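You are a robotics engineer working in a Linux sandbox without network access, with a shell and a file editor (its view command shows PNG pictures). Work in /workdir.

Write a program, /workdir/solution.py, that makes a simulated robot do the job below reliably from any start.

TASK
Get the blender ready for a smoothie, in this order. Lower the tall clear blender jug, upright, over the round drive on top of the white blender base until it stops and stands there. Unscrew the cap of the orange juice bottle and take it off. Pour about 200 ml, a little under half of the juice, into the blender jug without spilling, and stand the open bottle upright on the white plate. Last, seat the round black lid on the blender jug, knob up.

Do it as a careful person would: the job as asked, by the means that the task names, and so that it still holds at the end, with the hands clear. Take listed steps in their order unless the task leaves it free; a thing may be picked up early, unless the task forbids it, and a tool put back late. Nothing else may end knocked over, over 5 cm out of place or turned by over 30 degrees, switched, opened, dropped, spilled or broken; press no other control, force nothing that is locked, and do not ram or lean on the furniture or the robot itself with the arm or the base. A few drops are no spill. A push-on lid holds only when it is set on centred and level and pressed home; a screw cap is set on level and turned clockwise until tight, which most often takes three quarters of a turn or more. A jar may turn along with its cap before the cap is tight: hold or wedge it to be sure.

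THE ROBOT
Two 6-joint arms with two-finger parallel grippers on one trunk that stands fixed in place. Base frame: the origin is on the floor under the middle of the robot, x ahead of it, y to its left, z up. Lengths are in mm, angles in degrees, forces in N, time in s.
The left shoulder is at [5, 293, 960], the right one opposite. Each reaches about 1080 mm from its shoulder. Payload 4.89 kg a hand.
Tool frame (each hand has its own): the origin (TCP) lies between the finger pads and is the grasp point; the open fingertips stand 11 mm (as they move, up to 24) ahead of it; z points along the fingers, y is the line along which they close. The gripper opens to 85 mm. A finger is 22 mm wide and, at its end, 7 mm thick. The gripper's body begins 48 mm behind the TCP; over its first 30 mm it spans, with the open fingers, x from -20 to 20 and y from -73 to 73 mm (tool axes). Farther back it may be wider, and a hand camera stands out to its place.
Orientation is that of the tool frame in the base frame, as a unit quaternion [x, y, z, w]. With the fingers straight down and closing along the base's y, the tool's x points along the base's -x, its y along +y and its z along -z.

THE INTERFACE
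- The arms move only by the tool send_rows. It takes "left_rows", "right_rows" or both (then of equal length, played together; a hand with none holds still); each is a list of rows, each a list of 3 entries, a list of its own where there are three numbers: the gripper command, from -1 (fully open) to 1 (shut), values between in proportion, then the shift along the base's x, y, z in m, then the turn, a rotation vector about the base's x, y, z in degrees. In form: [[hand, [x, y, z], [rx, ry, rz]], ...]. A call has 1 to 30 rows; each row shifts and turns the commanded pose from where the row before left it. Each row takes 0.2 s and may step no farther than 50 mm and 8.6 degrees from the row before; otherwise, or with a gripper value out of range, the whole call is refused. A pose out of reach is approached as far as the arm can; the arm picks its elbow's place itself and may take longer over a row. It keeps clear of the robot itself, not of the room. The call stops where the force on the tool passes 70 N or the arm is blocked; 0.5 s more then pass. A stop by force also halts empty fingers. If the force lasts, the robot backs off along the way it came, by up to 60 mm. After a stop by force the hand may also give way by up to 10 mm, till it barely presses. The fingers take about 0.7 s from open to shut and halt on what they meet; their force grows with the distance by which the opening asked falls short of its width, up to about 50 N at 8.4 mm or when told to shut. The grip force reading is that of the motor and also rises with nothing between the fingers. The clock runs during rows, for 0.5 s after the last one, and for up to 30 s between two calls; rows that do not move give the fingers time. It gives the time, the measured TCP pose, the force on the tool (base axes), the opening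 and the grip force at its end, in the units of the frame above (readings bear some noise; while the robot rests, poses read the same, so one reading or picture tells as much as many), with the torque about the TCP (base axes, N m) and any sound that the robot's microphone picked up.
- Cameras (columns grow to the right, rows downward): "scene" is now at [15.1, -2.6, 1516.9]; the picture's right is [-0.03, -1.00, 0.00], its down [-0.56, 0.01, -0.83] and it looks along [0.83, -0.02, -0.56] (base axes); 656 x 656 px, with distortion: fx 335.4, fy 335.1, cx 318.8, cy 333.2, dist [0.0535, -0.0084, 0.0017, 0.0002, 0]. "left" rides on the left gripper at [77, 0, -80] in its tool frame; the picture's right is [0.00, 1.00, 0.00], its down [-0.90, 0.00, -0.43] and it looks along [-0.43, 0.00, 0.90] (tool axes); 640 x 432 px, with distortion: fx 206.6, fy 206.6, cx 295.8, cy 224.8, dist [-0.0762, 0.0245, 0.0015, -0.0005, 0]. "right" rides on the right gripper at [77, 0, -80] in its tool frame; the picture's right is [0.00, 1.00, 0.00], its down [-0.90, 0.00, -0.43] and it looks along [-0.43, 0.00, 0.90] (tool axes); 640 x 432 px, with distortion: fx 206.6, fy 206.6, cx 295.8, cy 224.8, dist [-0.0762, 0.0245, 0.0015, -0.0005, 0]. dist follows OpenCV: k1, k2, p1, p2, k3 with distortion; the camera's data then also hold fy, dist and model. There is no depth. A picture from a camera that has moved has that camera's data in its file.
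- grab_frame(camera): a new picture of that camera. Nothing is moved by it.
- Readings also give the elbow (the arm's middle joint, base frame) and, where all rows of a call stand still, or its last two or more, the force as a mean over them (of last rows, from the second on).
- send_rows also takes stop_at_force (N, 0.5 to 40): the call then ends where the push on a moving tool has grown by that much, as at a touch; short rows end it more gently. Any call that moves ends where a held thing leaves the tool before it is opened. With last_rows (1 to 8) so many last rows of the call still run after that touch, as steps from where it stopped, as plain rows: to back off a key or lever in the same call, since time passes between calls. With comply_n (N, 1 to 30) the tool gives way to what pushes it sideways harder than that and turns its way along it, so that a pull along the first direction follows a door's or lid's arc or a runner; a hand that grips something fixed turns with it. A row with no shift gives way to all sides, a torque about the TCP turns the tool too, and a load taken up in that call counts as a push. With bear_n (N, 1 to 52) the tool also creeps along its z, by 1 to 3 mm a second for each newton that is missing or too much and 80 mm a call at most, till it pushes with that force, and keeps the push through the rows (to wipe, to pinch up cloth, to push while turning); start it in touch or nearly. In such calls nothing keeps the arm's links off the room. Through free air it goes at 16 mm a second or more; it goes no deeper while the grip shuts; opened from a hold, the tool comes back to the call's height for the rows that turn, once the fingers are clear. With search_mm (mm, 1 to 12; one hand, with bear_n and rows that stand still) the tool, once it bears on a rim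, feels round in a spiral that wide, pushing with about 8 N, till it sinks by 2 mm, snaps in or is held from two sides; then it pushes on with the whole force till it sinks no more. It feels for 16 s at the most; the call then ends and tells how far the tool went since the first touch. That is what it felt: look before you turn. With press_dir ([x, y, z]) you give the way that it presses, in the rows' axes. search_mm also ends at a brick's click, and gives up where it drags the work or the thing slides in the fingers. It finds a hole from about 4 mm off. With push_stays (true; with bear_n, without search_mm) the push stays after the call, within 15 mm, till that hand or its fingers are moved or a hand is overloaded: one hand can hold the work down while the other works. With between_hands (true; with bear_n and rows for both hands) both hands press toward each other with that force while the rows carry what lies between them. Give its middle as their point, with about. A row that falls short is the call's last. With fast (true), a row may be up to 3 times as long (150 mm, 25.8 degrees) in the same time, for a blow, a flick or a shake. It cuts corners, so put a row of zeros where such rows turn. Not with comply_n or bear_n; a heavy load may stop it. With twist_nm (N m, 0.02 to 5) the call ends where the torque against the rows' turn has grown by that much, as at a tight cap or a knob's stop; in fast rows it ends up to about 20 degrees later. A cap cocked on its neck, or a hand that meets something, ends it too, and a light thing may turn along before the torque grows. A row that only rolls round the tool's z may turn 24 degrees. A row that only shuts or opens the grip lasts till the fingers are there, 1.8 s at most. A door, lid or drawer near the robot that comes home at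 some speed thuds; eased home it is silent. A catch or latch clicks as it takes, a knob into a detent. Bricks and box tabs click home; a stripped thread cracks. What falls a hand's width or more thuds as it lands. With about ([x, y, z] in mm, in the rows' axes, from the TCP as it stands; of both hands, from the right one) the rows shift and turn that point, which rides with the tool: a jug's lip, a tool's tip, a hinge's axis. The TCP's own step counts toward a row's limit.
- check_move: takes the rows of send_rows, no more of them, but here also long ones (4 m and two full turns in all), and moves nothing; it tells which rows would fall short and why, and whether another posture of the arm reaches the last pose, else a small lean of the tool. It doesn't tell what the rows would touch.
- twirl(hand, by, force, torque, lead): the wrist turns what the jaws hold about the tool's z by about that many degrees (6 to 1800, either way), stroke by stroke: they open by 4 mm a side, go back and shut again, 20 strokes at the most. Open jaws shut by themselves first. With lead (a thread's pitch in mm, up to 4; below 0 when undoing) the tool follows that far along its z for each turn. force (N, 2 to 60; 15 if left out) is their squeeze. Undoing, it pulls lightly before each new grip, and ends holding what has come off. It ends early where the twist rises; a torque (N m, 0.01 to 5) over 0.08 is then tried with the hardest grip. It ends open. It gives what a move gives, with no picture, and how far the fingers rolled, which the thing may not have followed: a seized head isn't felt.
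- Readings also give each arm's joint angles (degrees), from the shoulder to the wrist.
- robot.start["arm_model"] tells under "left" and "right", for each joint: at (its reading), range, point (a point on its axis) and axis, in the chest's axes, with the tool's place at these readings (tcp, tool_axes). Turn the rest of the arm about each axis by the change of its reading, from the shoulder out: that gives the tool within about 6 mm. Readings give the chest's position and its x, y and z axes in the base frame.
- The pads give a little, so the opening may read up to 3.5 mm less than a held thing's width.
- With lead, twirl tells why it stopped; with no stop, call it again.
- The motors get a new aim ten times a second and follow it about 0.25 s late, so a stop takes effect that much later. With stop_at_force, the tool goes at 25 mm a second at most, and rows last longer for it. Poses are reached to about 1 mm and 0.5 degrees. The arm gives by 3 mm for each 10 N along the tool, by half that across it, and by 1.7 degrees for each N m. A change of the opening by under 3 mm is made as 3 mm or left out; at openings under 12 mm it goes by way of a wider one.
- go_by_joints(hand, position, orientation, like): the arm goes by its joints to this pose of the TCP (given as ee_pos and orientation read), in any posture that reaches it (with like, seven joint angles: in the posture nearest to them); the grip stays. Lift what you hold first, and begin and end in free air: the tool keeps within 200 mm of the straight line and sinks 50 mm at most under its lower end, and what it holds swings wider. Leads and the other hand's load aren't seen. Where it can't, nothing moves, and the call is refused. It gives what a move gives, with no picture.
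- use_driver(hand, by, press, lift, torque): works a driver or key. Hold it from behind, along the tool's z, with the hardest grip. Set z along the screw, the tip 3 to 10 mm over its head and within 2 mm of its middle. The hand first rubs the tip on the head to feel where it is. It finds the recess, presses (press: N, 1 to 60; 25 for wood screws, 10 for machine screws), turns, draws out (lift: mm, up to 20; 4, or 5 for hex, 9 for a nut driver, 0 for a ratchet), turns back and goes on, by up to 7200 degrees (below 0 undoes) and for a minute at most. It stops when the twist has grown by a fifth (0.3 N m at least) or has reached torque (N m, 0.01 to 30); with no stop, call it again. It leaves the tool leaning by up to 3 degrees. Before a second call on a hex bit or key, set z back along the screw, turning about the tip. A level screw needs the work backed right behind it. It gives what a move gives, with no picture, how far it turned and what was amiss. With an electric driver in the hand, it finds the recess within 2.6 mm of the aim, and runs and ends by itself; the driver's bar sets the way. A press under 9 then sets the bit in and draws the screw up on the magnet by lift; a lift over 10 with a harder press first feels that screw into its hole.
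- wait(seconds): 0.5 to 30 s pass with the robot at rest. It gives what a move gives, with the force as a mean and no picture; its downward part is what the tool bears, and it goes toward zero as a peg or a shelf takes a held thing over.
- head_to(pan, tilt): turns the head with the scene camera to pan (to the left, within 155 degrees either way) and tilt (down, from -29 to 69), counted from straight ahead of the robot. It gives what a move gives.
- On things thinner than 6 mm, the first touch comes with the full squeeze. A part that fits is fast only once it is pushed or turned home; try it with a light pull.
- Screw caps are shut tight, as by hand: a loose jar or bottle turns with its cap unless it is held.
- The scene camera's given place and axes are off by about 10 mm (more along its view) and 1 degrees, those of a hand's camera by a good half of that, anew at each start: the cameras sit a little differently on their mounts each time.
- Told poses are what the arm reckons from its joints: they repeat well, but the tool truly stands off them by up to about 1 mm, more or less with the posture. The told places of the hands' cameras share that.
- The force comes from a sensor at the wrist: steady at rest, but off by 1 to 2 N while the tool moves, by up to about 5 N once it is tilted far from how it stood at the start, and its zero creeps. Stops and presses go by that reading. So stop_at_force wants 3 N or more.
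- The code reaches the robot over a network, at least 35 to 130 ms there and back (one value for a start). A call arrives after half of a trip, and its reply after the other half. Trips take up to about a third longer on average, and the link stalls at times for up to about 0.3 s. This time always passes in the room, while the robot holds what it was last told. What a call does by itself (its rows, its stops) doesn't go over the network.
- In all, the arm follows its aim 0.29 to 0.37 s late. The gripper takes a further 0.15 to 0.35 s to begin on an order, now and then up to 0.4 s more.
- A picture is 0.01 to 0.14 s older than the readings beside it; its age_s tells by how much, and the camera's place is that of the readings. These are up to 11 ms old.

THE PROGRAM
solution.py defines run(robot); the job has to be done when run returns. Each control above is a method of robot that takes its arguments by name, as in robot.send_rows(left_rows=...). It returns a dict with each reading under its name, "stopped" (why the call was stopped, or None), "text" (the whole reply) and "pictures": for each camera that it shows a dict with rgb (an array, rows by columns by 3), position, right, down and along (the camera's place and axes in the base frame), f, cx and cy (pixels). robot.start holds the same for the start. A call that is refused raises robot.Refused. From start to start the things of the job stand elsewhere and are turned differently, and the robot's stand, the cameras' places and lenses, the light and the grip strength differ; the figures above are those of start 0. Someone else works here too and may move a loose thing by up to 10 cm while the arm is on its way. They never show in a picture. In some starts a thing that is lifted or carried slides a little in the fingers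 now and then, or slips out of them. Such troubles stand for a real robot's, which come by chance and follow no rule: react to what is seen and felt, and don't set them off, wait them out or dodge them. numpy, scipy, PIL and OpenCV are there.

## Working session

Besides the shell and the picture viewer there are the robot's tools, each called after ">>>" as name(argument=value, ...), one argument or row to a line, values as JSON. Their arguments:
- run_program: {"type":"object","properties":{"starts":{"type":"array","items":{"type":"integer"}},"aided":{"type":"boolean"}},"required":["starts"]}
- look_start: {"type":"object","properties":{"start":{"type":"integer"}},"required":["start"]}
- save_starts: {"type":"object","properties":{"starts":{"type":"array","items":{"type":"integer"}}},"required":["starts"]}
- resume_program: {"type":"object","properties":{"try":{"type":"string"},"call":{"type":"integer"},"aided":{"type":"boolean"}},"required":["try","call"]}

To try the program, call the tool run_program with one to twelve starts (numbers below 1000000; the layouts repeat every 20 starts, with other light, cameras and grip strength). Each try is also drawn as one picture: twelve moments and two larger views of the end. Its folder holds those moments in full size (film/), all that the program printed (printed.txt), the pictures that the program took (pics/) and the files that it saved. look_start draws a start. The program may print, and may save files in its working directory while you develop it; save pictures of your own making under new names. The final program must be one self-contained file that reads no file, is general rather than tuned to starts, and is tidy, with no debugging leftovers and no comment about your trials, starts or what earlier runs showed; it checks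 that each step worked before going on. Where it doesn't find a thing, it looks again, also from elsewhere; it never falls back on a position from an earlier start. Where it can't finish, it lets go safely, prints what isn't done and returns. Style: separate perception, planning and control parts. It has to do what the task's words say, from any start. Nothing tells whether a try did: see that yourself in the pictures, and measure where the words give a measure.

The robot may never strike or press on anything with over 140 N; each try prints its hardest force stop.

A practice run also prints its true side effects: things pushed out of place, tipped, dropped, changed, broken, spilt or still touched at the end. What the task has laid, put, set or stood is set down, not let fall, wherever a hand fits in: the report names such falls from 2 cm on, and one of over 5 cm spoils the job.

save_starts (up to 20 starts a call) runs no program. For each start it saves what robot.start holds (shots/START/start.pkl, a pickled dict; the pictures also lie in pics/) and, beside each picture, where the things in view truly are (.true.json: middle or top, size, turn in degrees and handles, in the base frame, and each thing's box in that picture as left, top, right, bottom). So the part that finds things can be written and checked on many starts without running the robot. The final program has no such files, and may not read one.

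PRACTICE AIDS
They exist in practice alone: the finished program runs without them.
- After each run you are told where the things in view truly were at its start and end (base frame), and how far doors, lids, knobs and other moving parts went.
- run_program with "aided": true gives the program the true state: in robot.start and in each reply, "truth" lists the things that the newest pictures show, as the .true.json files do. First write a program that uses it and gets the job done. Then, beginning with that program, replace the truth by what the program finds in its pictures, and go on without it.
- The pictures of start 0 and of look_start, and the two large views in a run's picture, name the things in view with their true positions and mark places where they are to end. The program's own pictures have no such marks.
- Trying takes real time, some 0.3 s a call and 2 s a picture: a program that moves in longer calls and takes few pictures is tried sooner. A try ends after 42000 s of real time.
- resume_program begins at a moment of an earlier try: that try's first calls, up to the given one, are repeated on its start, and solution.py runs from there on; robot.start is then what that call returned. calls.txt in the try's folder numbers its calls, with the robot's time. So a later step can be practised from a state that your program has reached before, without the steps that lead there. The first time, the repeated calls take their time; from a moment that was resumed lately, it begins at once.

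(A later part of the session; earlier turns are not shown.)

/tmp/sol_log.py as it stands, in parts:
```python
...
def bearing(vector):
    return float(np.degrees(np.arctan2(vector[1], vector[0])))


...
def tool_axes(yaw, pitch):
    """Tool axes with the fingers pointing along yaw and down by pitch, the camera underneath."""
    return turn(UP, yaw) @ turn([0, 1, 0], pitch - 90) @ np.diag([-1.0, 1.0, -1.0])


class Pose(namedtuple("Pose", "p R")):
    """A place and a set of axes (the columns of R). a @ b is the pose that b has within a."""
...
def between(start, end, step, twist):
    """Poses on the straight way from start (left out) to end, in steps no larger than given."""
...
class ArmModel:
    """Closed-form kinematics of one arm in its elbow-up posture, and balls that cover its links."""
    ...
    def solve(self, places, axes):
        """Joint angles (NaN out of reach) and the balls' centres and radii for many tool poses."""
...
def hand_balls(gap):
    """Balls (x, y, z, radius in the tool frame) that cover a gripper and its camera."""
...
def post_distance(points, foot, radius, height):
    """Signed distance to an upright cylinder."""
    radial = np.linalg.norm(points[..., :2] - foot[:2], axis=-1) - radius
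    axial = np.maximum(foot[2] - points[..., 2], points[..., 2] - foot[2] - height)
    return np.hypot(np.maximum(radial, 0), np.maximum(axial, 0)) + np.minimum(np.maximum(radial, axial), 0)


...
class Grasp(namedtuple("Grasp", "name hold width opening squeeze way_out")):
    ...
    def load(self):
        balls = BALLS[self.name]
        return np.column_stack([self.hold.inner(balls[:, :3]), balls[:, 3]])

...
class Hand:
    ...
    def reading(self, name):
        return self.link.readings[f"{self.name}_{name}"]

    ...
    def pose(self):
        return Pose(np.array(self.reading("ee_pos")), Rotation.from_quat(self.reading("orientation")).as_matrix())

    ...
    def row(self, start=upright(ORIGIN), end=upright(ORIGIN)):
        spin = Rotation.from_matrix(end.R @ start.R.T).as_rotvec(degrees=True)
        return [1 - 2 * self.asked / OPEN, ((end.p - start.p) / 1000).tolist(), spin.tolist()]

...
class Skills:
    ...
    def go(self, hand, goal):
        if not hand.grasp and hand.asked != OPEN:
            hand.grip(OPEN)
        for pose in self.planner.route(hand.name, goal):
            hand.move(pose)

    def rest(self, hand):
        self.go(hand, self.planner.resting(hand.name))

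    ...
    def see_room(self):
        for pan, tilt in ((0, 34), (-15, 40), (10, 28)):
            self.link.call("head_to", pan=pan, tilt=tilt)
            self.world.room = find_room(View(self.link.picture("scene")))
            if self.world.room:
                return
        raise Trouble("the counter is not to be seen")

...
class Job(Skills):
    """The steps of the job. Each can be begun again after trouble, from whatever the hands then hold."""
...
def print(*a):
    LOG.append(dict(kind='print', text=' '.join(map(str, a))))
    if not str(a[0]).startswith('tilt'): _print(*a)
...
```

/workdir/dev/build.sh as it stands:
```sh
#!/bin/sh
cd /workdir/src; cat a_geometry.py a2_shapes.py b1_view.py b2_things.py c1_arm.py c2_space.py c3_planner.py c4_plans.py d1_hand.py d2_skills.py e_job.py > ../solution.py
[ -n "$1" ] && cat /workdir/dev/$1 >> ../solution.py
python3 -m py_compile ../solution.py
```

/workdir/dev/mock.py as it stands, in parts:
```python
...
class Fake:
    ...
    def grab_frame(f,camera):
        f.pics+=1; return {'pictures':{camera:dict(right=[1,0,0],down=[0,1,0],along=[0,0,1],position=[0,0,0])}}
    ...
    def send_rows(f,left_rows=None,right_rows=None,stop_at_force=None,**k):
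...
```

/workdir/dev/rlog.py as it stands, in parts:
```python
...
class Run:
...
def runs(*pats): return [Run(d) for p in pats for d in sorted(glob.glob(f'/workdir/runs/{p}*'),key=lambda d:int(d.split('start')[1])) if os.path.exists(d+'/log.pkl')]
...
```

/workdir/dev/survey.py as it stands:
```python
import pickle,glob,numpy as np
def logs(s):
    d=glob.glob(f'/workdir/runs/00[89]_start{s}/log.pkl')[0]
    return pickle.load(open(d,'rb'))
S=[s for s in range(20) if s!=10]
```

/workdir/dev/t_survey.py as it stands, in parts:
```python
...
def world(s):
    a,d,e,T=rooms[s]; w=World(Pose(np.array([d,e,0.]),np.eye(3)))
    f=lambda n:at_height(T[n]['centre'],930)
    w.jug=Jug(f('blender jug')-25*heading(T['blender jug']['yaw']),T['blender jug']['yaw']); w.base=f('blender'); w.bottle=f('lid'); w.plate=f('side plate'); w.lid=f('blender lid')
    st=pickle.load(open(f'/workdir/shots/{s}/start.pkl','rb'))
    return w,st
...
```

```bash
cd /workdir/dev; python3 rlog.py 017_start3 seat_lid | tail -50; python3 rlog.py 017_start7 "" | tail -60
```

```text
== 017_start3
  >> tilt 67.0 weighed -96 seen None
  >> tilt 70.3 weighed -79 seen None
  >> tilt 72.8 weighed -25 seen None
  >> tilt 76.0 weighed -46 seen None
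  >> tilt 79.2 weighed 29 seen 50.65789473684211
  >> tilt 82.3 weighed 15 seen 117.76315789473685
  >> tilt 83.7 weighed 73 seen 171.44736842105263
  >> tilt 85.4 weighed 161 seen 187.10526315789474
  >> tilt 63.9 weighed 195 seen 218.4375
  >> The jug holds about 218 ml of juice.
182 seat_lid/take_lid/find lid 1 0.60 [-0.8 -0.1  0.5]
185 seat_lid/take_lid/find lid 2 0.59 [ 0.4 -0.1  0.5]
188 seat_lid/take_lid/confirm/sight lid 1 0.51 [-2.2  1.2  0.5]
192 seat_lid/take_lid/confirm/sight lid 1 0.39 [-1.8  1.5  0.5]
195 seat_lid/take_lid/confirm/sight lid 1 0.25 [8.4 8.5 0.5]
  >> Trying again: the lid is not where it was.
201 seat_lid/take_lid/find lid 1 0.61 [ 0.7 -0.2  0.5]
204 seat_lid/take_lid/find lid 2 0.61 [0.4 0.1 0.5]
207 seat_lid/take_lid/confirm/sight lid 1 0.48 [-1.5  1.3  0.5]
211 seat_lid/take_lid/confirm/sight lid 1 0.37 [-1.9 -0.6  0.5]
214 seat_lid/take_lid/confirm/sight lid 1 0.24 [-1.9 -1.   0.5]
  >> Trying again: the lid is not where it was.
220 seat_lid/take_lid/find lid 1 0.64 [0.4 0.  0.5]
223 seat_lid/take_lid/find lid 2 0.62 [0.4 0.  0.5]
226 seat_lid/take_lid/confirm/sight lid 1 0.50 [-1.   1.4  0.5]
230 seat_lid/take_lid/confirm/sight lid 1 0.38 [-2.   1.2  0.5]
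233 seat_lid/take_lid/confirm/sight lid 1 0.33 [-1.7 -0.6  0.5]
  >> Trying again: the lid is not where it was.
239 seat_lid/take_lid/find lid 1 0.63 [0.4 0.5 0.5]
242 seat_lid/take_lid/find lid 2 0.63 [0.4 0.2 0.5]
245 seat_lid/take_lid/confirm/sight lid 1 0.46 [-1.7  2.1  0.5]
249 seat_lid/take_lid/confirm/sight lid 1 0.40 [-2.   1.4  0.5]
252 seat_lid/take_lid/confirm/sight lid 1 0.27 [-10.6  -0.4   0.5]
  >> Trying again: the lid is not where it was.
258 seat_lid/take_lid/find lid 1 0.65 [ 0.8 -0.2  0.5]
261 seat_lid/take_lid/find lid 2 0.62 [0.5 0.  0.5]
264 seat_lid/take_lid/confirm/sight lid 1 0.46 [-2.   1.8  0.5]
268 seat_lid/take_lid/confirm/sight lid 1 0.37 [-2.4  1.   0.5]
271 seat_lid/take_lid/confirm/sight lid 1 0.24 [-4.2 -0.3  0.5]
  >> Trying again: the lid is not where it was.
277 seat_lid/take_lid/find lid 1 0.57 [ 0.3 -0.3  0.5]
280 seat_lid/take_lid/find lid 2 0.60 [ 0.3 -0.3  0.5]
283 seat_lid/take_lid/confirm/sight lid 1 0.50 [-1.5  0.6  0.5]
287 seat_lid/take_lid/confirm/sight lid 1 0.42 [-1.7 -0.1  0.5]
290 seat_lid/take_lid/confirm/sight lid 1 0.30 [-1.7 -2.2  0.5]
  >> Giving up: the lid is not where it was. Not done: seat the lid on the jug.
== 017_start7
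9 survey/find bottle 1 0.55 [-0.2  0.6  0. ]
12 survey/find bottle 2 0.60 [-0.2  0.6  0. ]
15 survey/find plate 1 0.87 [1.5 0.1 0. ]
18 survey/find plate 2 0.83 [ 1.2 -0.4  0. ]
25 survey/find lid 1 0.59 [-1.5 -0.5  0.5]
28 survey/find lid 2 0.57 [-0.9 -0.5  0.5]
31 survey/find drive 1 0.90 [1.5 0.8 0. ]
34 survey/find drive 2 0.87 [ 1.5 -0.2  0. ]
38 seat_jug/take_jug/find jug 1 0.73 [-0.7  0.3 -0.3]
41 seat_jug/take_jug/find jug 2 0.66 [-0.2  0.6 -0.3]
47 seat_jug/take_jug/confirm/sight jug 1 0.54 [ 0.4  0.6 -0.3]
52 seat_jug/take_jug/confirm/sight hub 1 0.68 [ 0.3  0.6 -0.3]
56   held jug centre err [3.8 3.2 2.9] tilt 3 gap 6.8
57 seat_jug/go/move l [490.6, 72.5, 1246.1] [-1.2, 1.6, 0.1] 0.0 stopped in row 7 (left hand): the held thing left the tool; the comman 
  >> Trying again: the jug slipped out of the left hand.
63 seat_jug/take_jug/find jug 1 0.62 [-0.4 -0.2 -0.3]
66 seat_jug/take_jug/find jug 2 0.62 [-0.4 -0.2 -0.3]
72 seat_jug/take_jug/confirm/sight jug 1 0.55 [ 0.5 -0.2 -0.3]
77 seat_jug/take_jug/confirm/sight hub 1 0.70 [ 0.3  0.3 -0.3]
81   held jug centre err [-6.4  2.   1.4] tilt 2 gap 7.3
85   held jug centre err [-3.  -1.5  0.2] tilt 1 gap 7.3
85 seat_jug/confirm/sight drive 1 0.88 [ 0.2 -0.5  0. ]
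88   held jug centre err [-4.1 -1.6  3.4] tilt 1 gap 7.3
91   held jug centre err [-3.8 -0.8  3.1] tilt 2 gap 7.3
93 seat_jug/set_down/touch_down l [821.8, 115.8, 1277.2] [-1.5, 2.6, -4.0] 7.3 stopped in row 15 (left hand): the force on the tool changed by as muc 
94 seat_jug/set_down/touch_down l [821.7, 115.8, 1277.2] [-1.1, 2.6, -3.7] 7.3 stopped in row 5 (left hand): the force on the tool changed by as much 
100 seat_jug jug 1 0.89 [-0.3  0.2 -0.3]
105 open_bottle/take_bottle/find bottle 1 0.55 [0.1 0.1 0. ]
109 open_bottle/take_bottle/find bottle 2 0.60 [-0.2  0.3  0. ]
112 n_bottle/take_bottle/confirm/sight bottle 1 0.62 [0.  0.6 0. ]
115 n_bottle/take_bottle/confirm/sight bottle 1 0.63 [0.5 0.6 0. ]
118 n_bottle/take_bottle/confirm/sight bottle 1 0.63 [0.5 0.6 0. ]
122 n_bottle/take_bottle/confirm/sight bottle 1 0.63 [0.5 0.6 0. ]
  >> Trying again: the fingers did not close on the bottle (opening 59 mm).
125 recover/draw_back/shift/move r [271.3, -155.5, 1132.0] [0.3, -0.2, -0.2] 85.3 stopped in row 8 (right hand): the arm was blocked (forearm on somethi 
  >> Trying again: the right hand was stopped (stopped in row 8 (right hand): the arm was blocked (forearm on something outside); the commanded pose is now
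127 tle/take_bottle/find/views/go/move r [279.6, -159.9, 1144.8] [0.9, -0.6, 0.4] 85.3 stopped in row 4 (right hand): the arm was blocked (forearm on somethi 
  >> Trying again: the right hand was stopped (stopped in row 4 (right hand): the arm was blocked (forearm on something outside); the commanded pose is now
129 tle/take_bottle/find/views/go/move r [287.1, -147.6, 1190.0] [-0.8, -0.6, 0.2] 85.3 stopped in row 4 (right hand): the arm was blocked; the commanded pose 
  >> Trying again: the right hand was stopped (stopped in row 4 (right hand): the arm was blocked; the commanded pose is now the measured one).
131 tle/take_bottle/find/views/go/move r [291.2, -135.1, 1236.6] [-0.2, 0.0, -0.5] 85.3 stopped in row 4 (right hand): the arm was blocked (forearm on somethi 
  >> Trying again: the right hand was stopped (stopped in row 4 (right hand): the arm was blocked (forearm on something outside); the commanded pose is now
137 open_bottle/take_bottle/find bottle 1 0.56 [-0.   0.3  0. ]
141 open_bottle/take_bottle/find bottle 2 0.60 [-0.   0.3  0. ]
144 n_bottle/take_bottle/confirm/sight bottle 1 0.62 [0.2 0.3 0. ]
147 n_bottle/take_bottle/confirm/sight bottle 1 0.61 [-0.   0.3  0. ]
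151 n_bottle/take_bottle/confirm/sight bottle 1 0.62 [0.4 0.3 0. ]
155 n_bottle/take_bottle/confirm/sight bottle 1 0.63 [0.4 0.3 0. ]
  >> Giving up: the fingers did not close on the bottle (opening 59 mm). Not done: take the cap off the bottle; pour 200 ml of juice into the jug; stand th
158 ve_up/recover/draw_back/shift/move r [267.2, -152.1, 1135.4] [-0.2, -1.1, 0.9] 85.3 stopped in row 8 (right hand): the arm was blocked; the commanded pose 
  >> The left hand stays where it is: the right hand was stopped (stopped in row 8 (right hand): the arm was blocked; the commanded pose is now the measure
159 dule>/run/run/give_up/rest/go/move r [278.5, -158.7, 1147.7] [0.1, -0.1, 0.6] 85.3 stopped in row 3 (right hand): the arm was blocked; the commanded pose 
  >> The right hand stays where it is: the right hand was stopped (stopped in row 3 (right hand): the arm was blocked; the commanded pose is now the measur
```

View /workdir/runs/017_start7/film.png

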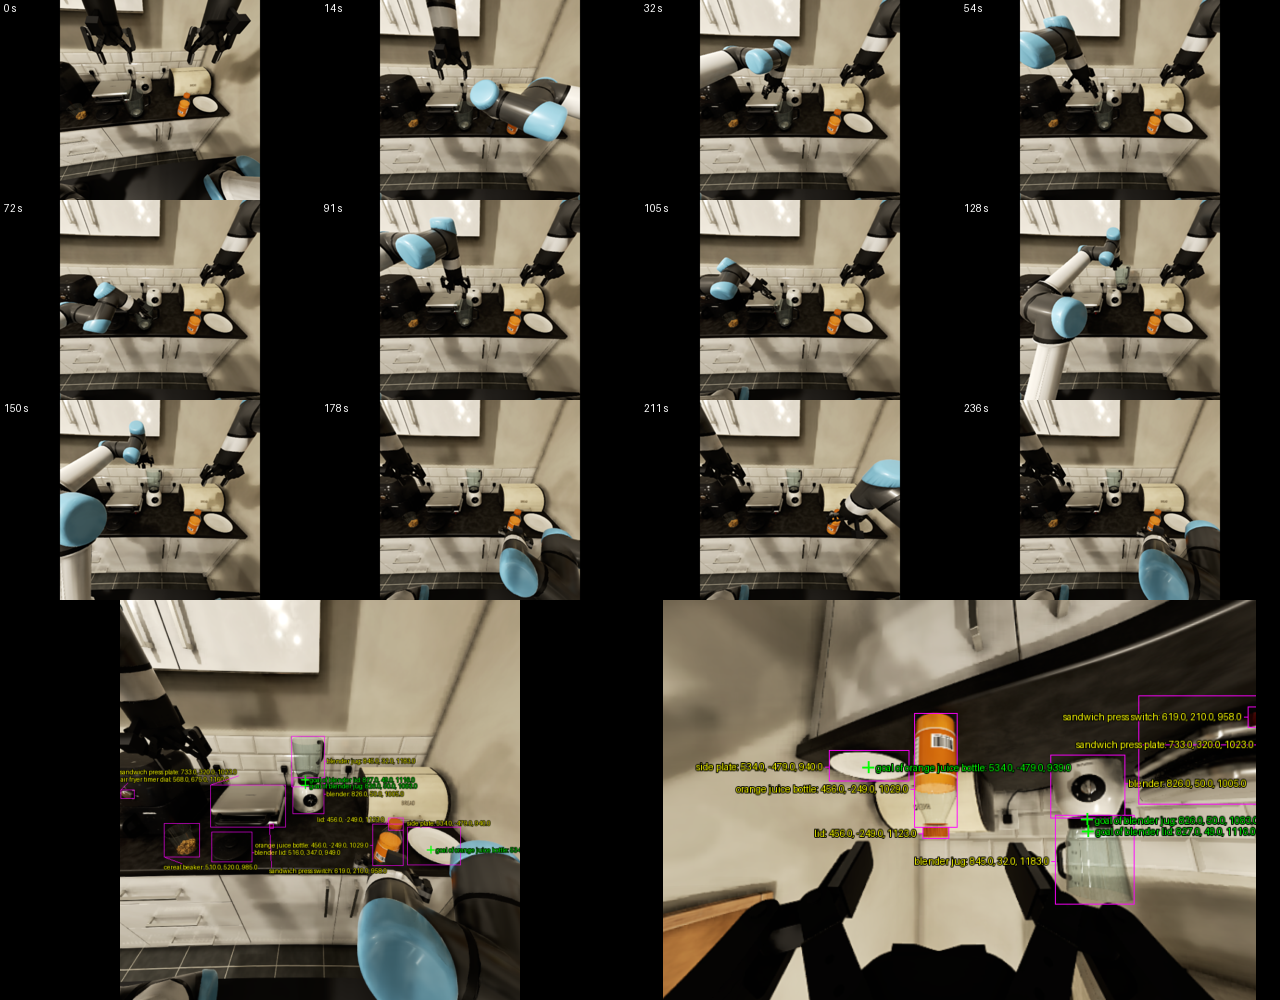

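```bash
cd /workdir/dev; python3 - <<'E'
from rlog import *
for r in runs('017'):
    print(r.name)
    k=0
    for e in r.L:
        if e['kind']=='send_rows' and ('take_bottle' in e['where'] and 'find' not in e['where'] and 'rest' not in e['where'] or 'recover' in e['where'] and 'right_rows' in e['args']) and k<9:
            R=e['read']; k+=1
            print(' ',e['n'],e['where'][-40:],e['args'],R['right_ee_pos'],R['right_finger_gap'],R['right_grip_force'],R['right_joint angles'],(R['stopped'] or '')[:60])
    W=[e['wall'] for e in r.L if 'wall' in e]; print('wall',W[-1]-W[0], 'cpu',[e['cpu'] for e in r.L if 'cpu' in e][-1])
E
```

```text
017_start3
  84 open_bottle/take_bottle/go/move {'right_rows': 10} [443.6, -90.7, 1080.5] 85.1 0.1 [33.6, 2.1, 0.0, 141.1, 212.0, 107.3, 6.6] 
  87 open_bottle/take_bottle/move {'right_rows': 8} [517.7, -70.0, 1053.4] 85.1 0.1 [29.8, 14.4, 0.0, 133.1, 217.1, 103.9, 5.1] 
  90 n_bottle/take_bottle/reach_in/creep/move {'right_rows': 11, 'stop_at_force': 5} [557.8, -59.5, 1037.6] 85.1 0.0 [28.3, 20.2, 0.0, 128.1, 218.1, 102.5, 4.5] 
  93 n_bottle/take_bottle/reach_in/creep/move {'right_rows': 13, 'stop_at_force': 5} [607.6, -46.1, 1020.8] 85.1 0.1 [26.8, 26.4, 0.0, 121.0, 216.8, 101.1, 3.9] 
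  96 open_bottle/take_bottle/close_on/grip {'right_rows': 3} [607.4, -46.2, 1020.4] 65.5 32.8 [26.8, 26.4, 0.0, 121.1, 217.0, 101.1, 3.9] 
wall 2213.5771260261536 cpu 23.147858322
017_start7
  110 open_bottle/take_bottle/go/move {'right_rows': 7} [306.9, -175.2, 1120.9] 85.3 0.2 [56.2, -21.8, 0.0, 131.1, 123.0, 146.9, 76.2] 
  113 open_bottle/take_bottle/move {'right_rows': 9} [306.9, -175.2, 1119.6] 85.3 0.1 [56.3, -21.6, 0.0, 131.1, 122.7, 147.1, 76.3] 
  116 n_bottle/take_bottle/reach_in/creep/move {'right_rows': 30, 'stop_at_force': 5} [306.9, -175.2, 1119.8] 85.3 0.0 [56.3, -21.6, 0.0, 131.0, 122.6, 147.2, 76.4] 
  119 n_bottle/take_bottle/reach_in/creep/move {'right_rows': 30, 'stop_at_force': 5} [306.9, -175.2, 1119.8] 85.3 0.0 [56.3, -21.6, 0.0, 131.0, 122.6, 147.2, 76.4] 
  120 n_bottle/take_bottle/reach_in/creep/move {'right_rows': 12, 'stop_at_force': 5} [306.9, -175.2, 1119.8] 85.3 0.2 [56.3, -21.6, 0.0, 131.0, 122.6, 147.2, 76.4] 
  123 open_bottle/take_bottle/close_on/grip {'right_rows': 3} [306.8, -175.5, 1119.8] 59.1 0.0 [56.2, -21.7, 0.0, 131.1, 122.7, 147.2, 76.3] 
  124 recover/draw_back/grip {'right_rows': 3} [306.8, -175.5, 1119.8] 85.3 0.1 [56.2, -21.7, 0.0, 131.1, 122.7, 147.2, 76.3] 
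  125 recover/draw_back/shift/move {'right_rows': 12} [271.3, -155.5, 1132.0] 85.3 0.0 [63.7, -20.7, 0.0, 125.5, 105.8, 148.3, 90.5] stopped in row 8 (right hand): the arm was blocked (forearm 
  142 open_bottle/take_bottle/go/move {'right_rows': 7} [306.7, -174.8, 1121.7] 85.3 0.0 [56.4, -21.5, 0.0, 130.7, 121.9, 147.4, 77.4] 
wall 437.29416704177856 cpu 15.283599474
017_start12
  84 open_bottle/take_bottle/go/move {'right_rows': 8} [402.9, -116.6, 1182.9] 85.2 0.1 [47.4, -9.7, 0.0, 130.2, 179.6, 138.3, 23.7] 
  85 open_bottle/take_bottle/go/move {'right_rows': 6} [347.3, -221.2, 1080.4] 85.2 0.0 [38.3, -16.5, 0.0, 155.1, 202.1, 130.2, 17.9] 
  88 open_bottle/take_bottle/move {'right_rows': 8} [425.0, -228.5, 1053.3] 85.2 0.1 [24.8, -2.5, 0.0, 152.8, 217.6, 117.9, 11.2] 
  91 n_bottle/take_bottle/reach_in/creep/move {'right_rows': 11, 'stop_at_force': 5} [465.6, -231.3, 1037.3] 85.2 0.1 [20.3, 5.1, 0.0, 150.0, 223.2, 113.7, 9.3] 
  94 n_bottle/take_bottle/reach_in/creep/move {'right_rows': 13, 'stop_at_force': 5} [516.3, -235.8, 1020.1] 85.2 0.0 [15.5, 12.9, 0.0, 145.5, 227.1, 108.9, 7.2] 
  97 open_bottle/take_bottle/close_on/grip {'right_rows': 3} [516.1, -235.9, 1020.7] 64.0 32.7 [15.5, 12.9, 0.0, 145.5, 227.3, 108.8, 7.2] 
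wall 2147.7859995365143 cpu 13.486769919
017_start16
  86 open_bottle/take_bottle/go/move {'right_rows': 8} [377.5, -27.2, 1182.8] 85.1 0.1 [58.6, -2.0, 0.0, 107.8, 124.7, 146.1, 70.9] 
  87 open_bottle/take_bottle/go/move {'right_rows': 6} [377.5, -27.3, 1183.0] 85.1 0.2 [58.6, -2.0, 0.0, 107.7, 124.6, 146.1, 70.9] 
  90 open_bottle/take_bottle/move {'right_rows': 14} [377.5, -27.3, 1182.9] 85.1 0.0 [58.6, -2.0, 0.0, 107.7, 124.6, 146.1, 70.9] 
  93 n_bottle/take_bottle/reach_in/creep/move {'right_rows': 30, 'stop_at_force': 5} [377.5, -27.3, 1182.9] 85.1 0.1 [58.6, -2.0, 0.0, 107.7, 124.6, 146.1, 70.9] 
  94 n_bottle/take_bottle/reach_in/creep/move {'right_rows': 13, 'stop_at_force': 5} [377.5, -27.3, 1182.9] 85.1 0.1 [58.6, -2.0, 0.0, 107.7, 124.6, 146.1, 70.9] 
  97 n_bottle/take_bottle/reach_in/creep/move {'right_rows': 30, 'stop_at_force': 5} [377.5, -27.3, 1182.9] 85.1 0.0 [58.6, -2.0, 0.0, 107.7, 124.6, 146.1, 70.9] 
  98 n_bottle/take_bottle/reach_in/creep/move {'right_rows': 20, 'stop_at_force': 5} [377.5, -27.3, 1182.9] 85.1 0.1 [58.6, -2.0, 0.0, 107.7, 124.6, 146.1, 70.9] 
  101 open_bottle/take_bottle/close_on/grip {'right_rows': 3} [377.5, -27.3, 1182.9] 59.2 0.2 [58.6, -2.0, 0.0, 107.7, 124.6, 146.1, 70.9] 
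  102 recover/draw_back/grip {'right_rows': 3} [377.6, -27.3, 1182.9] 85.1 0.1 [58.6, -2.0, 0.0, 107.7, 124.6, 146.1, 70.9] 
wall 465.2011914253235 cpu 17.032787585
017_start21
  84 open_bottle/take_bottle/go/move {'right_rows': 10} [370.5, -115.0, 1079.5] 85.2 0.0 [39.2, -6.4, 0.0, 149.3, 211.0, 112.9, 8.7] 
  87 open_bottle/take_bottle/move {'right_rows': 8} [445.8, -95.0, 1052.6] 85.2 0.1 [32.7, 6.8, 0.0, 143.0, 218.7, 106.5, 6.1] 
  90 n_bottle/take_bottle/reach_in/creep/move {'right_rows': 11, 'stop_at_force': 5} [487.0, -83.2, 1038.2] 85.2 0.1 [30.4, 13.8, 0.0, 138.4, 221.8, 104.3, 5.5] 
  93 n_bottle/take_bottle/reach_in/creep/move {'right_rows': 13, 'stop_at_force': 5} [534.9, -69.8, 1019.7] 85.2 0.1 [28.4, 20.8, 0.0, 132.4, 223.0, 102.5, 4.7] 
  96 open_bottle/take_bottle/close_on/grip {'right_rows': 3} [535.6, -69.9, 1020.7] 66.4 31.4 [28.7, 20.6, 0.0, 132.1, 222.0, 103.1, 5.2] 
wall 2365.8198499679565 cpu 23.188774161
017_start26
  87 open_bottle/take_bottle/go/move {'right_rows': 9} [411.5, -3.0, 1183.7] 85.2 0.0 [53.8, 1.6, 0.0, 120.0, 182.3, 135.0, 21.6] 
  88 open_bottle/take_bottle/go/move {'right_rows': 6} [357.7, -136.0, 1080.2] 85.2 0.1 [45.6, -6.2, 0.0, 148.3, 206.3, 127.6, 16.5] 
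  91 open_bottle/take_bottle/move {'right_rows': 8} [433.7, -129.8, 1052.4] 85.2 0.1 [35.5, 5.8, 0.0, 144.5, 217.7, 118.2, 11.1] 
  94 n_bottle/take_bottle/reach_in/creep/move {'right_rows': 11, 'stop_at_force': 5} [475.3, -126.1, 1038.7] 85.2 0.0 [31.8, 11.5, 0.0, 140.8, 219.9, 115.1, 9.9] 
  97 n_bottle/take_bottle/reach_in/creep/move {'right_rows': 13, 'stop_at_force': 5} [527.6, -121.3, 1019.9] 85.2 0.1 [27.8, 18.5, 0.0, 135.5, 222.3, 111.5, 8.3] 
  100 open_bottle/take_bottle/close_on/grip {'right_rows': 3} [527.3, -121.3, 1020.3] 63.6 41.1 [27.9, 18.6, 0.0, 135.6, 222.7, 111.5, 8.2] 
wall 2165.6970903873444 cpu 22.247656744
```

```bash
cd /workdir/dev; sed -n 80,92p ../runs/017_start16/calls.txt | cut -c1-250; python3 - <<'E'
from rlog import *
for nm,a,b in (('017_start16',76,91),('017_start7',101,114),('017_start12',76,86),('017_start26',76,89)):
    r=Run(nm); print(nm)
    for e in r.L:
        if e['kind']=='send_rows' and a<=e['n']<=b:
            R=e['read']; h='right' if 'right_rows' in e['args'] else 'left'; M=Rotation.from_quat(R[h+'_orientation']).as_matrix()
            print(' ',e['n'],e['where'][-30:],h[0],list(e['args'].values()),R[h+'_ee_pos'],'yaw %.0f pitch %.0f'%(bearing(M[:,2]),np.degrees(-np.arcsin(M[2,2]))),R[h+'_joint angles'],R[h+'_elbow'],R['time'])
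print(R.keys())
E
```

```text
80 123.3 s send_rows
81 124.4 s wait
82 124.5 s grab_frame
83 127.4 s send_rows
84 128.5 s wait
85 128.6 s grab_frame
86 130.7 s send_rows
87 131.6 s send_rows
88 132.7 s wait
89 132.8 s grab_frame
90 134.0 s send_rows
91 135.1 s wait
92 135.2 s grab_frame
017_start16
  78 ottle/take_bottle/rest/go/move l [11] [395.6, 329.9, 1329.3] yaw -1 pitch 80 [-9.0, -22.4, 0.0, 82.3, 69.9, 88.3, -9.0] [-99.1, 387.8, 1352.9] 118.3
  79 take_bottle/find/views/go/move r [6] [426.0, -77.3, 1330.0] yaw 1 pitch 80 [30.1, -0.1, 0.0, 64.7, 73.2, 94.9, 29.7] [56.2, -413.7, 1385.1] 121.3
  80 take_bottle/find/views/go/move r [6] [444.6, -78.7, 1167.8] yaw -0 pitch 60 [34.3, -9.4, 0.0, 106.0, 122.1, 106.5, 30.5] [-1.1, -453.0, 1378.8] 123.3
  83 take_bottle/find/views/go/move r [8] [377.5, -27.4, 1182.6] yaw -45 pitch 50 [53.4, 4.7, 0.0, 85.9, 83.9, 129.7, 100.7] [75.0, -388.1, 1384.2] 127.4
  86 pen_bottle/take_bottle/go/move r [8] [377.5, -27.2, 1182.8] yaw -19 pitch 32 [58.6, -2.0, 0.0, 107.8, 124.7, 146.1, 70.9] [45.8, -428.9, 1385.0] 130.7
  87 pen_bottle/take_bottle/go/move r [6] [377.5, -27.3, 1183.0] yaw -19 pitch 32 [58.6, -2.0, 0.0, 107.7, 124.6, 146.1, 70.9] [45.8, -428.9, 1385.0] 131.6
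  90 open_bottle/take_bottle/move r [14] [377.5, -27.3, 1182.9] yaw -19 pitch 32 [58.6, -2.0, 0.0, 107.7, 124.6, 146.1, 70.9] [45.8, -428.9, 1385.0] 134.0
017_start7
  101 ottle/take_bottle/rest/go/move l [10] [429.9, 329.3, 1329.7] yaw 0 pitch 80 [-7.7, -18.1, 0.0, 79.8, 71.9, 88.7, -8.0] [-70.0, 395.2, 1364.0] 156.0
  102 take_bottle/find/views/go/move r [7] [288.0, -248.7, 1479.7] yaw -0 pitch 50 [21.1, -31.5, 0.0, 75.6, 82.1, 103.4, 16.6] [-150.0, -493.1, 1322.0] 159.2
  103 take_bottle/find/views/go/move r [9] [288.2, -248.3, 1183.5] yaw -0 pitch 50 [21.2, -51.4, 0.0, 129.3, 115.9, 103.5, 16.6] [-251.9, -532.9, 1225.0] 161.8
  106 take_bottle/find/views/go/move r [5] [312.3, -188.9, 1183.2] yaw -1 pitch 69 [26.2, -32.8, 0.0, 113.9, 99.6, 99.1, 24.7] [-149.0, -515.1, 1317.0] 165.0
  107 take_bottle/find/views/go/move r [8] [337.4, -130.6, 1183.1] yaw -44 pitch 50 [49.2, -11.0, 0.0, 101.5, 87.3, 129.9, 95.2] [2.0, -477.1, 1377.1] 167.4
  110 pen_bottle/take_bottle/go/move r [7] [306.9, -175.2, 1120.9] yaw -25 pitch 32 [56.2, -21.8, 0.0, 131.1, 123.0, 146.9, 76.2] [-33.9, -547.1, 1354.9] 170.5
  113 open_bottle/take_bottle/move r [9] [306.9, -175.2, 1119.6] yaw -25 pitch 32 [56.3, -21.6, 0.0, 131.1, 122.7, 147.1, 76.3] [-33.2, -546.1, 1355.1] 173.0
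017_start12
  76 ottle/take_bottle/rest/go/move l [11] [445.5, 329.2, 1330.3] yaw -1 pitch 80 [-7.5, -16.0, 0.0, 78.3, 72.3, 88.4, -7.6] [-55.0, 398.0, 1368.9] 110.0
  77 take_bottle/find/views/go/move r [6] [352.8, -236.7, 1183.2] yaw -0 pitch 50 [17.6, -41.6, 0.0, 127.4, 124.3, 101.5, 13.6] [-210.7, -499.0, 1278.2] 112.0
  80 take_bottle/find/views/go/move r [5] [377.6, -177.1, 1183.3] yaw -0 pitch 70 [22.8, -24.5, 0.0, 110.0, 104.4, 97.8, 21.8] [-105.2, -482.1, 1347.1] 115.2
  81 take_bottle/find/views/go/move r [8] [402.7, -116.7, 1183.4] yaw -44 pitch 50 [44.1, -5.2, 0.0, 97.6, 93.7, 129.8, 88.3] [26.9, -442.1, 1382.9] 117.6
  84 pen_bottle/take_bottle/go/move r [8] [402.9, -116.6, 1182.9] yaw -5 pitch 20 [47.4, -9.7, 0.0, 130.2, 179.6, 138.3, 23.7] [6.0, -468.2, 1379.0] 121.2
  85 pen_bottle/take_bottle/go/move r [6] [347.3, -221.2, 1080.4] yaw -5 pitch 20 [38.3, -16.5, 0.0, 155.1, 202.1, 130.2, 17.9] [-38.9, -489.0, 1368.2] 123.2
017_start26
  76 seat_jug/views/go/grip l [3] [700.6, -52.5, 1330.0] yaw -30 pitch 58 [26.0, 29.3, 0.0, 37.9, 99.3, 87.7, -9.7] [244.0, 322.1, 1330.0] 106.1
  77 seat_jug/views/go/move l [7] [612.5, -21.0, 1371.9] yaw -0 pitch 53 [34.3, 18.7, 0.0, 49.0, 99.9, 109.6, 28.7] [168.0, 337.9, 1363.0] 108.2
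  80 ottle/take_bottle/rest/go/move l [11] [477.3, 329.8, 1330.8] yaw -0 pitch 80 [-6.8, -11.8, 0.0, 75.1, 73.2, 88.8, -7.1] [-25.0, 402.8, 1376.1] 112.2
  81 take_bottle/find/views/go/move r [7] [439.3, -121.2, 1167.3] yaw -0 pitch 60 [29.4, -14.7, 0.0, 110.4, 122.5, 104.3, 26.1] [-37.1, -467.0, 1371.1] 114.4
  84 take_bottle/find/views/go/move r [8] [411.8, -2.7, 1183.5] yaw -45 pitch 50 [52.0, 9.8, 0.0, 80.1, 84.3, 129.6, 98.9] [99.1, -357.6, 1379.0] 118.1
  87 pen_bottle/take_bottle/go/move r [9] [411.5, -3.0, 1183.7] yaw 5 pitch 20 [53.8, 1.6, 0.0, 120.0, 182.3, 135.0, 21.6] [61.1, -407.0, 1385.0] 121.8
  88 pen_bottle/take_bottle/go/move r [6] [357.7, -136.0, 1080.2] yaw 5 pitch 20 [45.6, -6.2, 0.0, 148.3, 206.3, 127.6, 16.5] [23.1, -448.0, 1382.1] 123.7
dict_keys(['stopped', 'time', 'left_ee_pos', 'left_orientation', 'left_force', 'left_torque', 'left_finger_gap', 'left_grip_force', 'left_joint angles', 'left_elbow', 'right_ee_pos', 'right_orientation', 'right_force', 'right_torque', 'right_finger_gap', 'right_grip_force', 'right_joint angles', 'right_elbow', "right joints allow a turn about the tool's z of", 'chest position', 'chest axes', 'head pan, tilt'])
```

```bash
cd /workdir/dev; cat lib.py | head -30; cat > t_self.py <<'E'
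from rlog import *
st=pickle.load(open('/workdir/shots/0/start.pkl','rb'))
chest=np.array(st['chest position'])
arms={h:ArmModel(st['arm_model'][h],chest) for h in('left','right')}
def body(h,R):
    p=np.array(R[h+'_ee_pos']); M=Rotation.from_quat(R[h+'_orientation']).as_matrix()
    j,c,r=arms[h].solve(p[None],M[None]); b=hand_balls(85)
    return j[0],np.vstack([c[0],p+b[:,:3]@M.T]),np.r_[r,b[:,3]]
def gaps(h,R):
    j,c,r=body(h,R); G=np.linalg.norm(c[:,None]-c[None],axis=-1)-r[:,None]-r[None]
    sub=G[9:17,27:]; a,b=np.unravel_index(sub.argmin(),sub.shape)
    mast=post_distance(c[1:],np.array([-30.,0,0]),65,1620)-r[1:]
    sub2=G[:9,17:]; 
    return sub.min(),a+9,b+27,mast.min(),mast.argmin()+1,sub2.min(),G[9:17,29:].min(),j
out=[]
for r in runs('01'):
    for e in r.L:
        if e['kind']=='send_rows':
            h='right' if 'right_rows' in e['args'] else 'left'; g=gaps(h,e['read']); out.append((g,r.name,e['n'],h,e['read']['stopped']))
seen=set()
for g,nm,n,h,s in sorted(out,key=lambda o:o[0][0])[:200]:
    k=(nm,round(g[0]/3))
    if k in seen: continue
    seen.add(k); print(nm,n,h,np.round(g[:7]),np.round(g[7]),(s or '')[30:80])
    if len(seen)>25: break
print('mast'); seen=set()
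for g,nm,n,h,s in sorted(out,key=lambda o:o[0][3])[:200]:
    k=(nm,round(g[3]/5))
    if k in seen: continue
    seen.add(k); print(nm,n,h,np.round(g[:7]),np.round(g[7]),(s or '')[30:80])
    if len(seen)>12: break
E
python3 t_self.py
```

```text
import sys,pickle,time,glob,cv2,os
sys.path.insert(0,'/workdir/dev')
for _f in sorted(glob.glob('/workdir/src/*.py'),key=lambda f:os.path.basename(f).replace('a_','a1')): exec(compile(open(_f).read(),_f,'exec'))
np.set_printoptions(precision=2,suppress=True,linewidth=170)
from survey import logs,S
def toolpose(e):
    h=e['cam']; return Pose(np.array(e['read'][h+'_ee_pos']),Rotation.from_quat(e['read'][h+'_orientation']).as_matrix())
def truth(L):
    T={t['name']:t for e in L for t in e['truth']}; f=lambda n:at_height(T[n]['centre'],930)
    return dict(jug=f('blender jug')-25*heading(T['blender jug']['yaw']),handle=T['blender jug']['yaw'],base=f('blender'),bottle=f('lid'),plate=f('side plate'),lid=f('blender lid'))
def crop(v,curves,size=480,g=.55,pad=12,dots=True):
    uv=np.concatenate([v.pixels(c).ravel() for c in curves]); m=(uv.real.max()+uv.real.min())/2+.5j*(uv.imag.max()+uv.imag.min()); h=max(np.ptp(uv.real),np.ptp(uv.imag))/2+pad
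    s=size/(2*h); M=np.array([[s,0,size/2-s*m.real],[0,s,size/2-s*m.imag]])
    im=cv2.warpAffine(v.picture['rgb'][:,:,::-1].copy(),M,(size,size),flags=cv2.INTER_CUBIC); im=(255*(im/255.)**g).astype(np.uint8)
    if dots:
      for p in (uv-m)*s+size/2*(1+1j):
        if abs(p)<1e4: cv2.circle(im,(int(p.real*16),int(p.imag*16)),16,(0,255,0),-1,cv2.LINE_AA,4)
    return im
def sheet(ims,cols,out='/workdir/view/m.png'):
    ims=list(ims)
    while len(ims)%cols: ims.append(ims[0]*0)
    cv2.imwrite(out,np.vstack([np.hstack(ims[i:i+cols]) for i in range(0,len(ims),cols)]))
def label(im,t): return cv2.putText(np.ascontiguousarray(im),t,(5,18),0,.55,(0,255,255),1)
015_start1 11 right [ 14.  16.  33.  44.   8. 254.  14.] [ 65.  29.  72.  66. 148. 129.] 
017_start16 130 right [ 30.  16.  28.   8.  22. 240.  36.] [ 66.  -5. 112. 112. 151.  86.] 
017_start26 10 right [ 30.  16.  33. 116.  21. 252.  30.] [ 59.  15.  82.  79. 140. 112.] 
015_start6 11 right [ 30.  16.  33. 113.  21. 252.  30.] [ 59.  15.  82.  80. 140. 112.] 
014_start6 11 right [ 31.  16.  33. 112.  21. 252.  31.] [ 59.  15.  82.  80. 140. 112.] 
016_start16 11 right [ 31.  16.  33.  59.  21. 254.  31.] [ 68.  16.  74.  64. 137. 124.] 
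017_start7 158 right [ 32.  16.  28.  -4.  25. 203.  33.] [ 65. -20. 124. 103. 148.  93.]  the arm was blocked; the commanded pose is now th
017_start16 228 right [ 32.  16.  28.  -7.  22. 252.  37.] [ 68.  -6. 105. 103. 148.  87.] 
017_start16 161 right [ 35.  16.  28.  53.  21. 252.  38.] [ 58.  -2. 108. 124. 146.  71.] 
017_start7 159 right [ 36.  16.  28.  17.  25. 204.  42.] [ 61. -23. 124. 107. 145.  84.]  the arm was blocked; the commanded pose is now th
017_start7 127 right [ 38.  16.  28.  23.  25. 205.  43.] [ 60. -23. 124. 107. 143.  84.]  the arm was blocked (forearm on something outside
017_start26 128 right [ 42.  16.  31. 167.   8. 258.  42.] [ 19.  24.  83. 187. 122. -60.] 
017_start12 84 right [ 44.  16.  28.  95.  25. 183.  55.] [ 47. -10. 130. 180. 138.  24.] 
017_start26 139 right [ 44.  16.  31. 167.   8. 254.  44.] [ 20.  25.  82. 189. 124. -70.] 
017_start26 143 right [ 47.  16.  31. 169.   8. 251.  47.] [ 20.  25.  82. 191. 124. -74.] 
017_start7 131 right [ 48.  16.  28.  45.  25. 250.  60.] [ 57. -22. 108.  97. 135.  72.]  the arm was blocked (forearm on something outside
014_start6 10 right [ 49.  16.  28. 106.  21. 254.  60.] [ 50.  -2. 101. 115. 134.  66.] 
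015_start6 10 right [ 49.  16.  28. 107.  21. 254.  60.] [ 50.  -2. 101. 115. 134.  65.] 
015_start1 83 right [ 49.  16.  33. 102.   8. 252.  49.] [ 55.  17.  71.  80. 130. 102.] 
017_start16 183 right [ 50.  16.  33. 110.  21. 252.  50.] [ 53.   5.  86.  84. 130. 101.] 
017_start21 81 right [ 50.  16.  33. 101.   8. 252.  50.] [ 54.  17.  70.  80. 129. 102.] 
016_start2 83 right [ 50.  16.  33.  52.   8. 252.  50.] [ 54.  30.  52.  75. 129. 101.] 
015_start6 99 right [ 50.  16.  33. 135.   8. 252.  50.] [ 52.  10.  79.  83. 130.  99.] 
017_start26 84 right [ 51.  16.  33. 138.   8. 251.  51.] [ 52.  10.  80.  84. 130.  99.] 
016_start3 126 right [ 51.  16.  33.  72.   8. 252.  51.] [ 51.  25.  60.  80. 130.  98.] 
017_start3 81 right [ 51.  16.  33.  72.   8. 252.  51.] [ 51.  25.  60.  81. 130.  97.] 
mast
017_start16 128 right [ 33.  16.  28. -11.  22. 252.  36.] [ 69.  -5. 102. 100. 148.  89.] 
017_start16 228 right [ 32.  16.  28.  -7.  22. 252.  37.] [ 68.  -6. 105. 103. 148.  87.] 
017_start7 158 right [ 32.  16.  28.  -4.  25. 203.  33.] [ 65. -20. 124. 103. 148.  93.]  the arm was blocked; the commanded pose is now th
017_start7 125 right [ 32.  16.  28.   1.  25. 197.  35.] [ 64. -21. 126. 106. 148.  91.]  the arm was blocked (forearm on something outside
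017_start16 130 right [ 30.  16.  28.   8.  22. 240.  36.] [ 66.  -5. 112. 112. 151.  86.] 
017_start7 159 right [ 36.  16.  28.  17.  25. 204.  42.] [ 61. -23. 124. 107. 145.  84.]  the arm was blocked; the commanded pose is now th
017_start7 127 right [ 38.  16.  28.  23.  25. 205.  43.] [ 60. -23. 124. 107. 143.  84.]  the arm was blocked (forearm on something outside
017_start7 142 right [ 33.  16.  28.  42.  25. 173.  38.] [ 56. -22. 131. 122. 147.  77.] 
017_start7 148 right [ 33.  16.  28.  43.  25. 172.  38.] [ 56. -21. 131. 122. 147.  77.] 
015_start1 11 right [ 14.  16.  33.  44.   8. 254.  14.] [ 65.  29.  72.  66. 148. 129.] 
017_start7 133 right [ 48.  16.  28.  48.  25. 254.  60.] [ 57. -12.  66.  66. 135.  72.] 
017_start16 112 right [ 35.  16.  28.  50.  21. 252.  38.] [ 59.  -2. 108. 124. 146.  71.] 
016_start2 83 right [ 50.  16.  33.  52.   8. 252.  50.] [ 54.  30.  52.  75. 129. 101.] 
```

```bash
cd /workdir; cat > dev/e10.py <<'E'

def run(robot):
    job = Job(robot); job.see_room(); job.world.surveyed = True
    R = job.right; job.rest(job.left)
    job.go(R, Pose(np.array([440., -80, 1180]), tool_axes(0, 60)))
    def chk(goal, n=8):
        way = [R.pose] + between(R.pose, goal, 45, 8)
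        rows = [R.row(a, b) for a, b in zip(way, way[1:])]
        r = robot.check_move(right_rows=rows); print(len(rows), r['text'][:700]); return rows
    g = Pose(np.array([377.5, -27.4, 1182.6]), tool_axes(-45, 50)); job.go(R, g)
    rows = chk(Pose(g.p, tool_axes(5, 20)))
    r = robot.send_rows(right_rows=rows); print({k: v for k, v in r.items() if k in ('stopped',)}, r['text'][:900]); job.link.readings = r
    chk(Pose(np.array([330., -160, 1080]), tool_axes(5, 20)))
    chk(Pose(np.array([430., -160, 1200]), tool_axes(5, 50)))
    chk(Pose(np.array([477.5, -27.4, 1182.6]), R.pose.R))
    robot.grab_frame(camera='scene'); robot.grab_frame(camera='right')
    print(R.reading("joints allow a turn about the tool's z of") if 0 else [(k, v) for k, v in r.items() if 'allow' in k])
E
dev/build.sh e10.py
```

```text
(no output)
```

>>> run_program(
  starts=[16],
  aided=true,
)

```text
start 16: the program ran to its end; ended at 14 s after 14 calls; force stops 0; side effects: none; picture: runs/018_start16/film.png
truly, at the start (base frame, mm): blender jug middle [509.0, 76.0, 1033.0], turned 4.0 degrees; blender middle [875.0, 96.0, 1005.0], turned 160.0 degrees; orange juice bottle middle [496.0, -147.0, 1029.0], turned -126.0 degrees; side plate middle [512.0, -327.0, 940.0], turned -99.0 degrees; blender lid middle [495.0, 328.0, 949.0], turned 106.0 degrees; lid middle [496.0, -147.0, 1123.0], turned -126.0 degrees
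truly, at the end (base frame, mm): blender jug middle [509.0, 76.0, 1033.0], turned 4.0 degrees; blender middle [875.0, 96.0, 1005.0], turned 160.0 degrees; orange juice bottle middle [496.0, -147.0, 1029.0], turned -126.0 degrees; side plate middle [512.0, -327.0, 940.0], turned -99.0 degrees; blender lid middle [495.0, 328.0, 949.0], turned 106.0 degrees; lid middle [496.0, -147.0, 1123.0], turned -126.0 degrees; sandwich press switch middle [619.0, 260.0, 958.0], turned to -7.0 degrees (shut -7.0, open 7.0); cereal beaker middle [510.0, 570.0, 985.0], turned 90.0 degrees
truly, parts that move: sandwich press switch turns from -7 (shut) to 7 (open) degrees: -7 at the start, -7 to -7 on the way, -7 at the end; bread bin lid turns from 0 (shut) to 78 (open) degrees: -0 at the start, -0 to -0 on the way, -0 at the end
8 every row is in reach
{'stopped': None} time: 13.0
left_ee_pos: [396.1, 330.0, 1330.2]
left_orientation: [0.001, 0.996, 0.0, 0.085]
left_force: [0.1, -0.7, 0.5]
left_torque: [0.09, 0.03, 0.0]
left_finger_gap: 85.1
left_grip_force: 0.1
left_joint angles: [-8.8, -22.0, 0.0, 81.7, 69.3, 88.5, -8.8]
left_elbow: [-96.1, 389.1, 1353.9]
right_ee_pos: [377.4, -27.3, 1183.1]
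right_orientation: [-0.036, 0.819, 0.023, 0.572]
right_force: [3.4, -0.8, -1.6]
right_torque: [0.13, -0.08, -0.01]
right_finger_gap: 85.1
right_grip_force: 0.0
right_joint angles: [55.9, -3.4, 0.0, 124.7, 181.0, 136.9, 22.9]
right_elbow: [40.0, -437.1, 1384.0]
right joints allow a turn about the tool's z of: [150.0, -190.0]
chest position: [0.1, 0.2, 959.9]
chest axes: [[1.0, 0.0, 0.0], [0.0, 1.0, 0.0], [0.0, 0.0, 1.0]]
head pan, tilt: [-0.1, 34.0]
4 every row is in reach
4 every row is in reach
3 every row is in reach
[("right joints allow a turn about the tool's z of", [150.0, -190.0])]
```

```bash
cd /workdir; cat > dev/e10.py <<'E'

def run(robot):
    job = Job(robot); job.see_room(); job.world.surveyed = True
    R = job.right; job.rest(job.left)
    job.go(R, Pose(np.array([440., -80, 1180]), tool_axes(0, 60)))
    def chk(goal, n=8):
        way = [R.pose] + between(R.pose, goal, 45, 8)
        rows = [R.row(a, b) for a, b in zip(way, way[1:])]
        r = robot.check_move(right_rows=rows); print(len(rows), r['text'][:500]); return rows
    g = Pose(np.array([377.5, -27.4, 1182.6]), tool_axes(-45, 50)); job.go(R, g)
    chk(Pose(g.p, tool_axes(-15, 20)))
    rows = chk(Pose(g.p, tool_axes(-5, 20)))
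    r = robot.send_rows(right_rows=rows); print({k: v for k, v in r.items() if k not in ('text','pictures','truth') and 'left' not in k}, [l for l in r['text'].split('\n') if not l.startswith(('left','right','chest','truth'))]); job.link.readings = r
    chk(Pose(np.array([330., -160, 1080]), tool_axes(-5, 20)))
    chk(Pose(np.array([430., -160, 1200]), tool_axes(5, 50)))
    chk(Pose(np.array([477.5, -27.4, 1182.6]), R.pose.R))
    robot.grab_frame(camera='scene'); robot.grab_frame(camera='right')
E
dev/build.sh e10.py
```

```text
(no output)
```

>>> run_program(
  starts=[16],
  aided=true,
)

```text
start 16: the program ran to its end; ended at 13 s after 15 calls; force stops 0; side effects: none; picture: runs/019_start16/film.png
truly, at the start (base frame, mm): blender jug middle [509.0, 76.0, 1033.0], turned 4.0 degrees; blender middle [875.0, 96.0, 1005.0], turned 160.0 degrees; orange juice bottle middle [496.0, -147.0, 1029.0], turned -126.0 degrees; side plate middle [512.0, -327.0, 940.0], turned -99.0 degrees; blender lid middle [495.0, 328.0, 949.0], turned 106.0 degrees; lid middle [496.0, -147.0, 1123.0], turned -126.0 degrees
truly, at the end (base frame, mm): blender jug middle [509.0, 76.0, 1033.0], turned 4.0 degrees; blender middle [875.0, 96.0, 1005.0], turned 160.0 degrees; orange juice bottle middle [496.0, -147.0, 1029.0], turned -126.0 degrees; side plate middle [512.0, -327.0, 940.0], turned -99.0 degrees; blender lid middle [495.0, 328.0, 949.0], turned 106.0 degrees; lid middle [496.0, -147.0, 1123.0], turned -126.0 degrees; sandwich press switch middle [619.0, 260.0, 958.0], turned to -7.0 degrees (shut -7.0, open 7.0); cereal beaker middle [510.0, 570.0, 985.0], turned 90.0 degrees
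truly, parts that move: sandwich press switch turns from -7 (shut) to 7 (open) degrees: -7 at the start, -7 to -7 on the way, -7 at the end; bread bin lid turns from 0 (shut) to 78 (open) degrees: -0 at the start, -0 to -0 on the way, -0 at the end
6 right hand would fall short: row 5, 6 (row 5: the arm would meet the robot's body; short by 0.0 mm and 7.0 degrees; no clear posture reaches the last pose from here; it does with the tool turned by [4.0, 14.0, 0.0] degrees about the base axes)
7 right hand would fall short: row 5, 6, 7 (row 5: the arm would meet the robot's body; short by 0.0 mm and 6.0 degrees; another posture of the arm reaches the last pose)
{'stopped': None, 'time': 12.5, 'right_ee_pos': [377.8, -27.2, 1182.0], 'right_orientation': [0.173, 0.857, -0.069, 0.48], 'right_force': [2.8, -0.5, -0.8], 'right_torque': [0.06, 0.13, -0.19], 'right_finger_gap': 85.1, 'right_grip_force': 0.0, 'right_joint angles': [58.6, -1.9, 0.0, 107.5, 123.9, 146.1, 71.6], 'right_elbow': [47.0, -428.1, 1385.0], 'right hand out of reach, approached as far as the arm can': "row 5 (row 5: the arm would meet the robot's body; short by 0.0 mm and 6.0 degrees)", "right joints allow a turn about the tool's z of": [100.0, 0.0], 'chest position': [0.1, 0.2, 959.9], 'chest axes': [[1.0, 0.0, 0.0], [0.0, 1.0, 0.0], [0.0, 0.0, 1.0]], 'head pan, tilt': [0.0, 34.0]} ['time: 12.5', 'head pan, tilt: [0.0, 34.0]']
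4 right hand would fall short: row 1, 2, 3, 4 (row 1: the arm would meet the robot's body; short by 42.0 mm and 5.0 degrees; another posture of the arm reaches the last pose)
5 every row is in reach
3 every row is in reach
```

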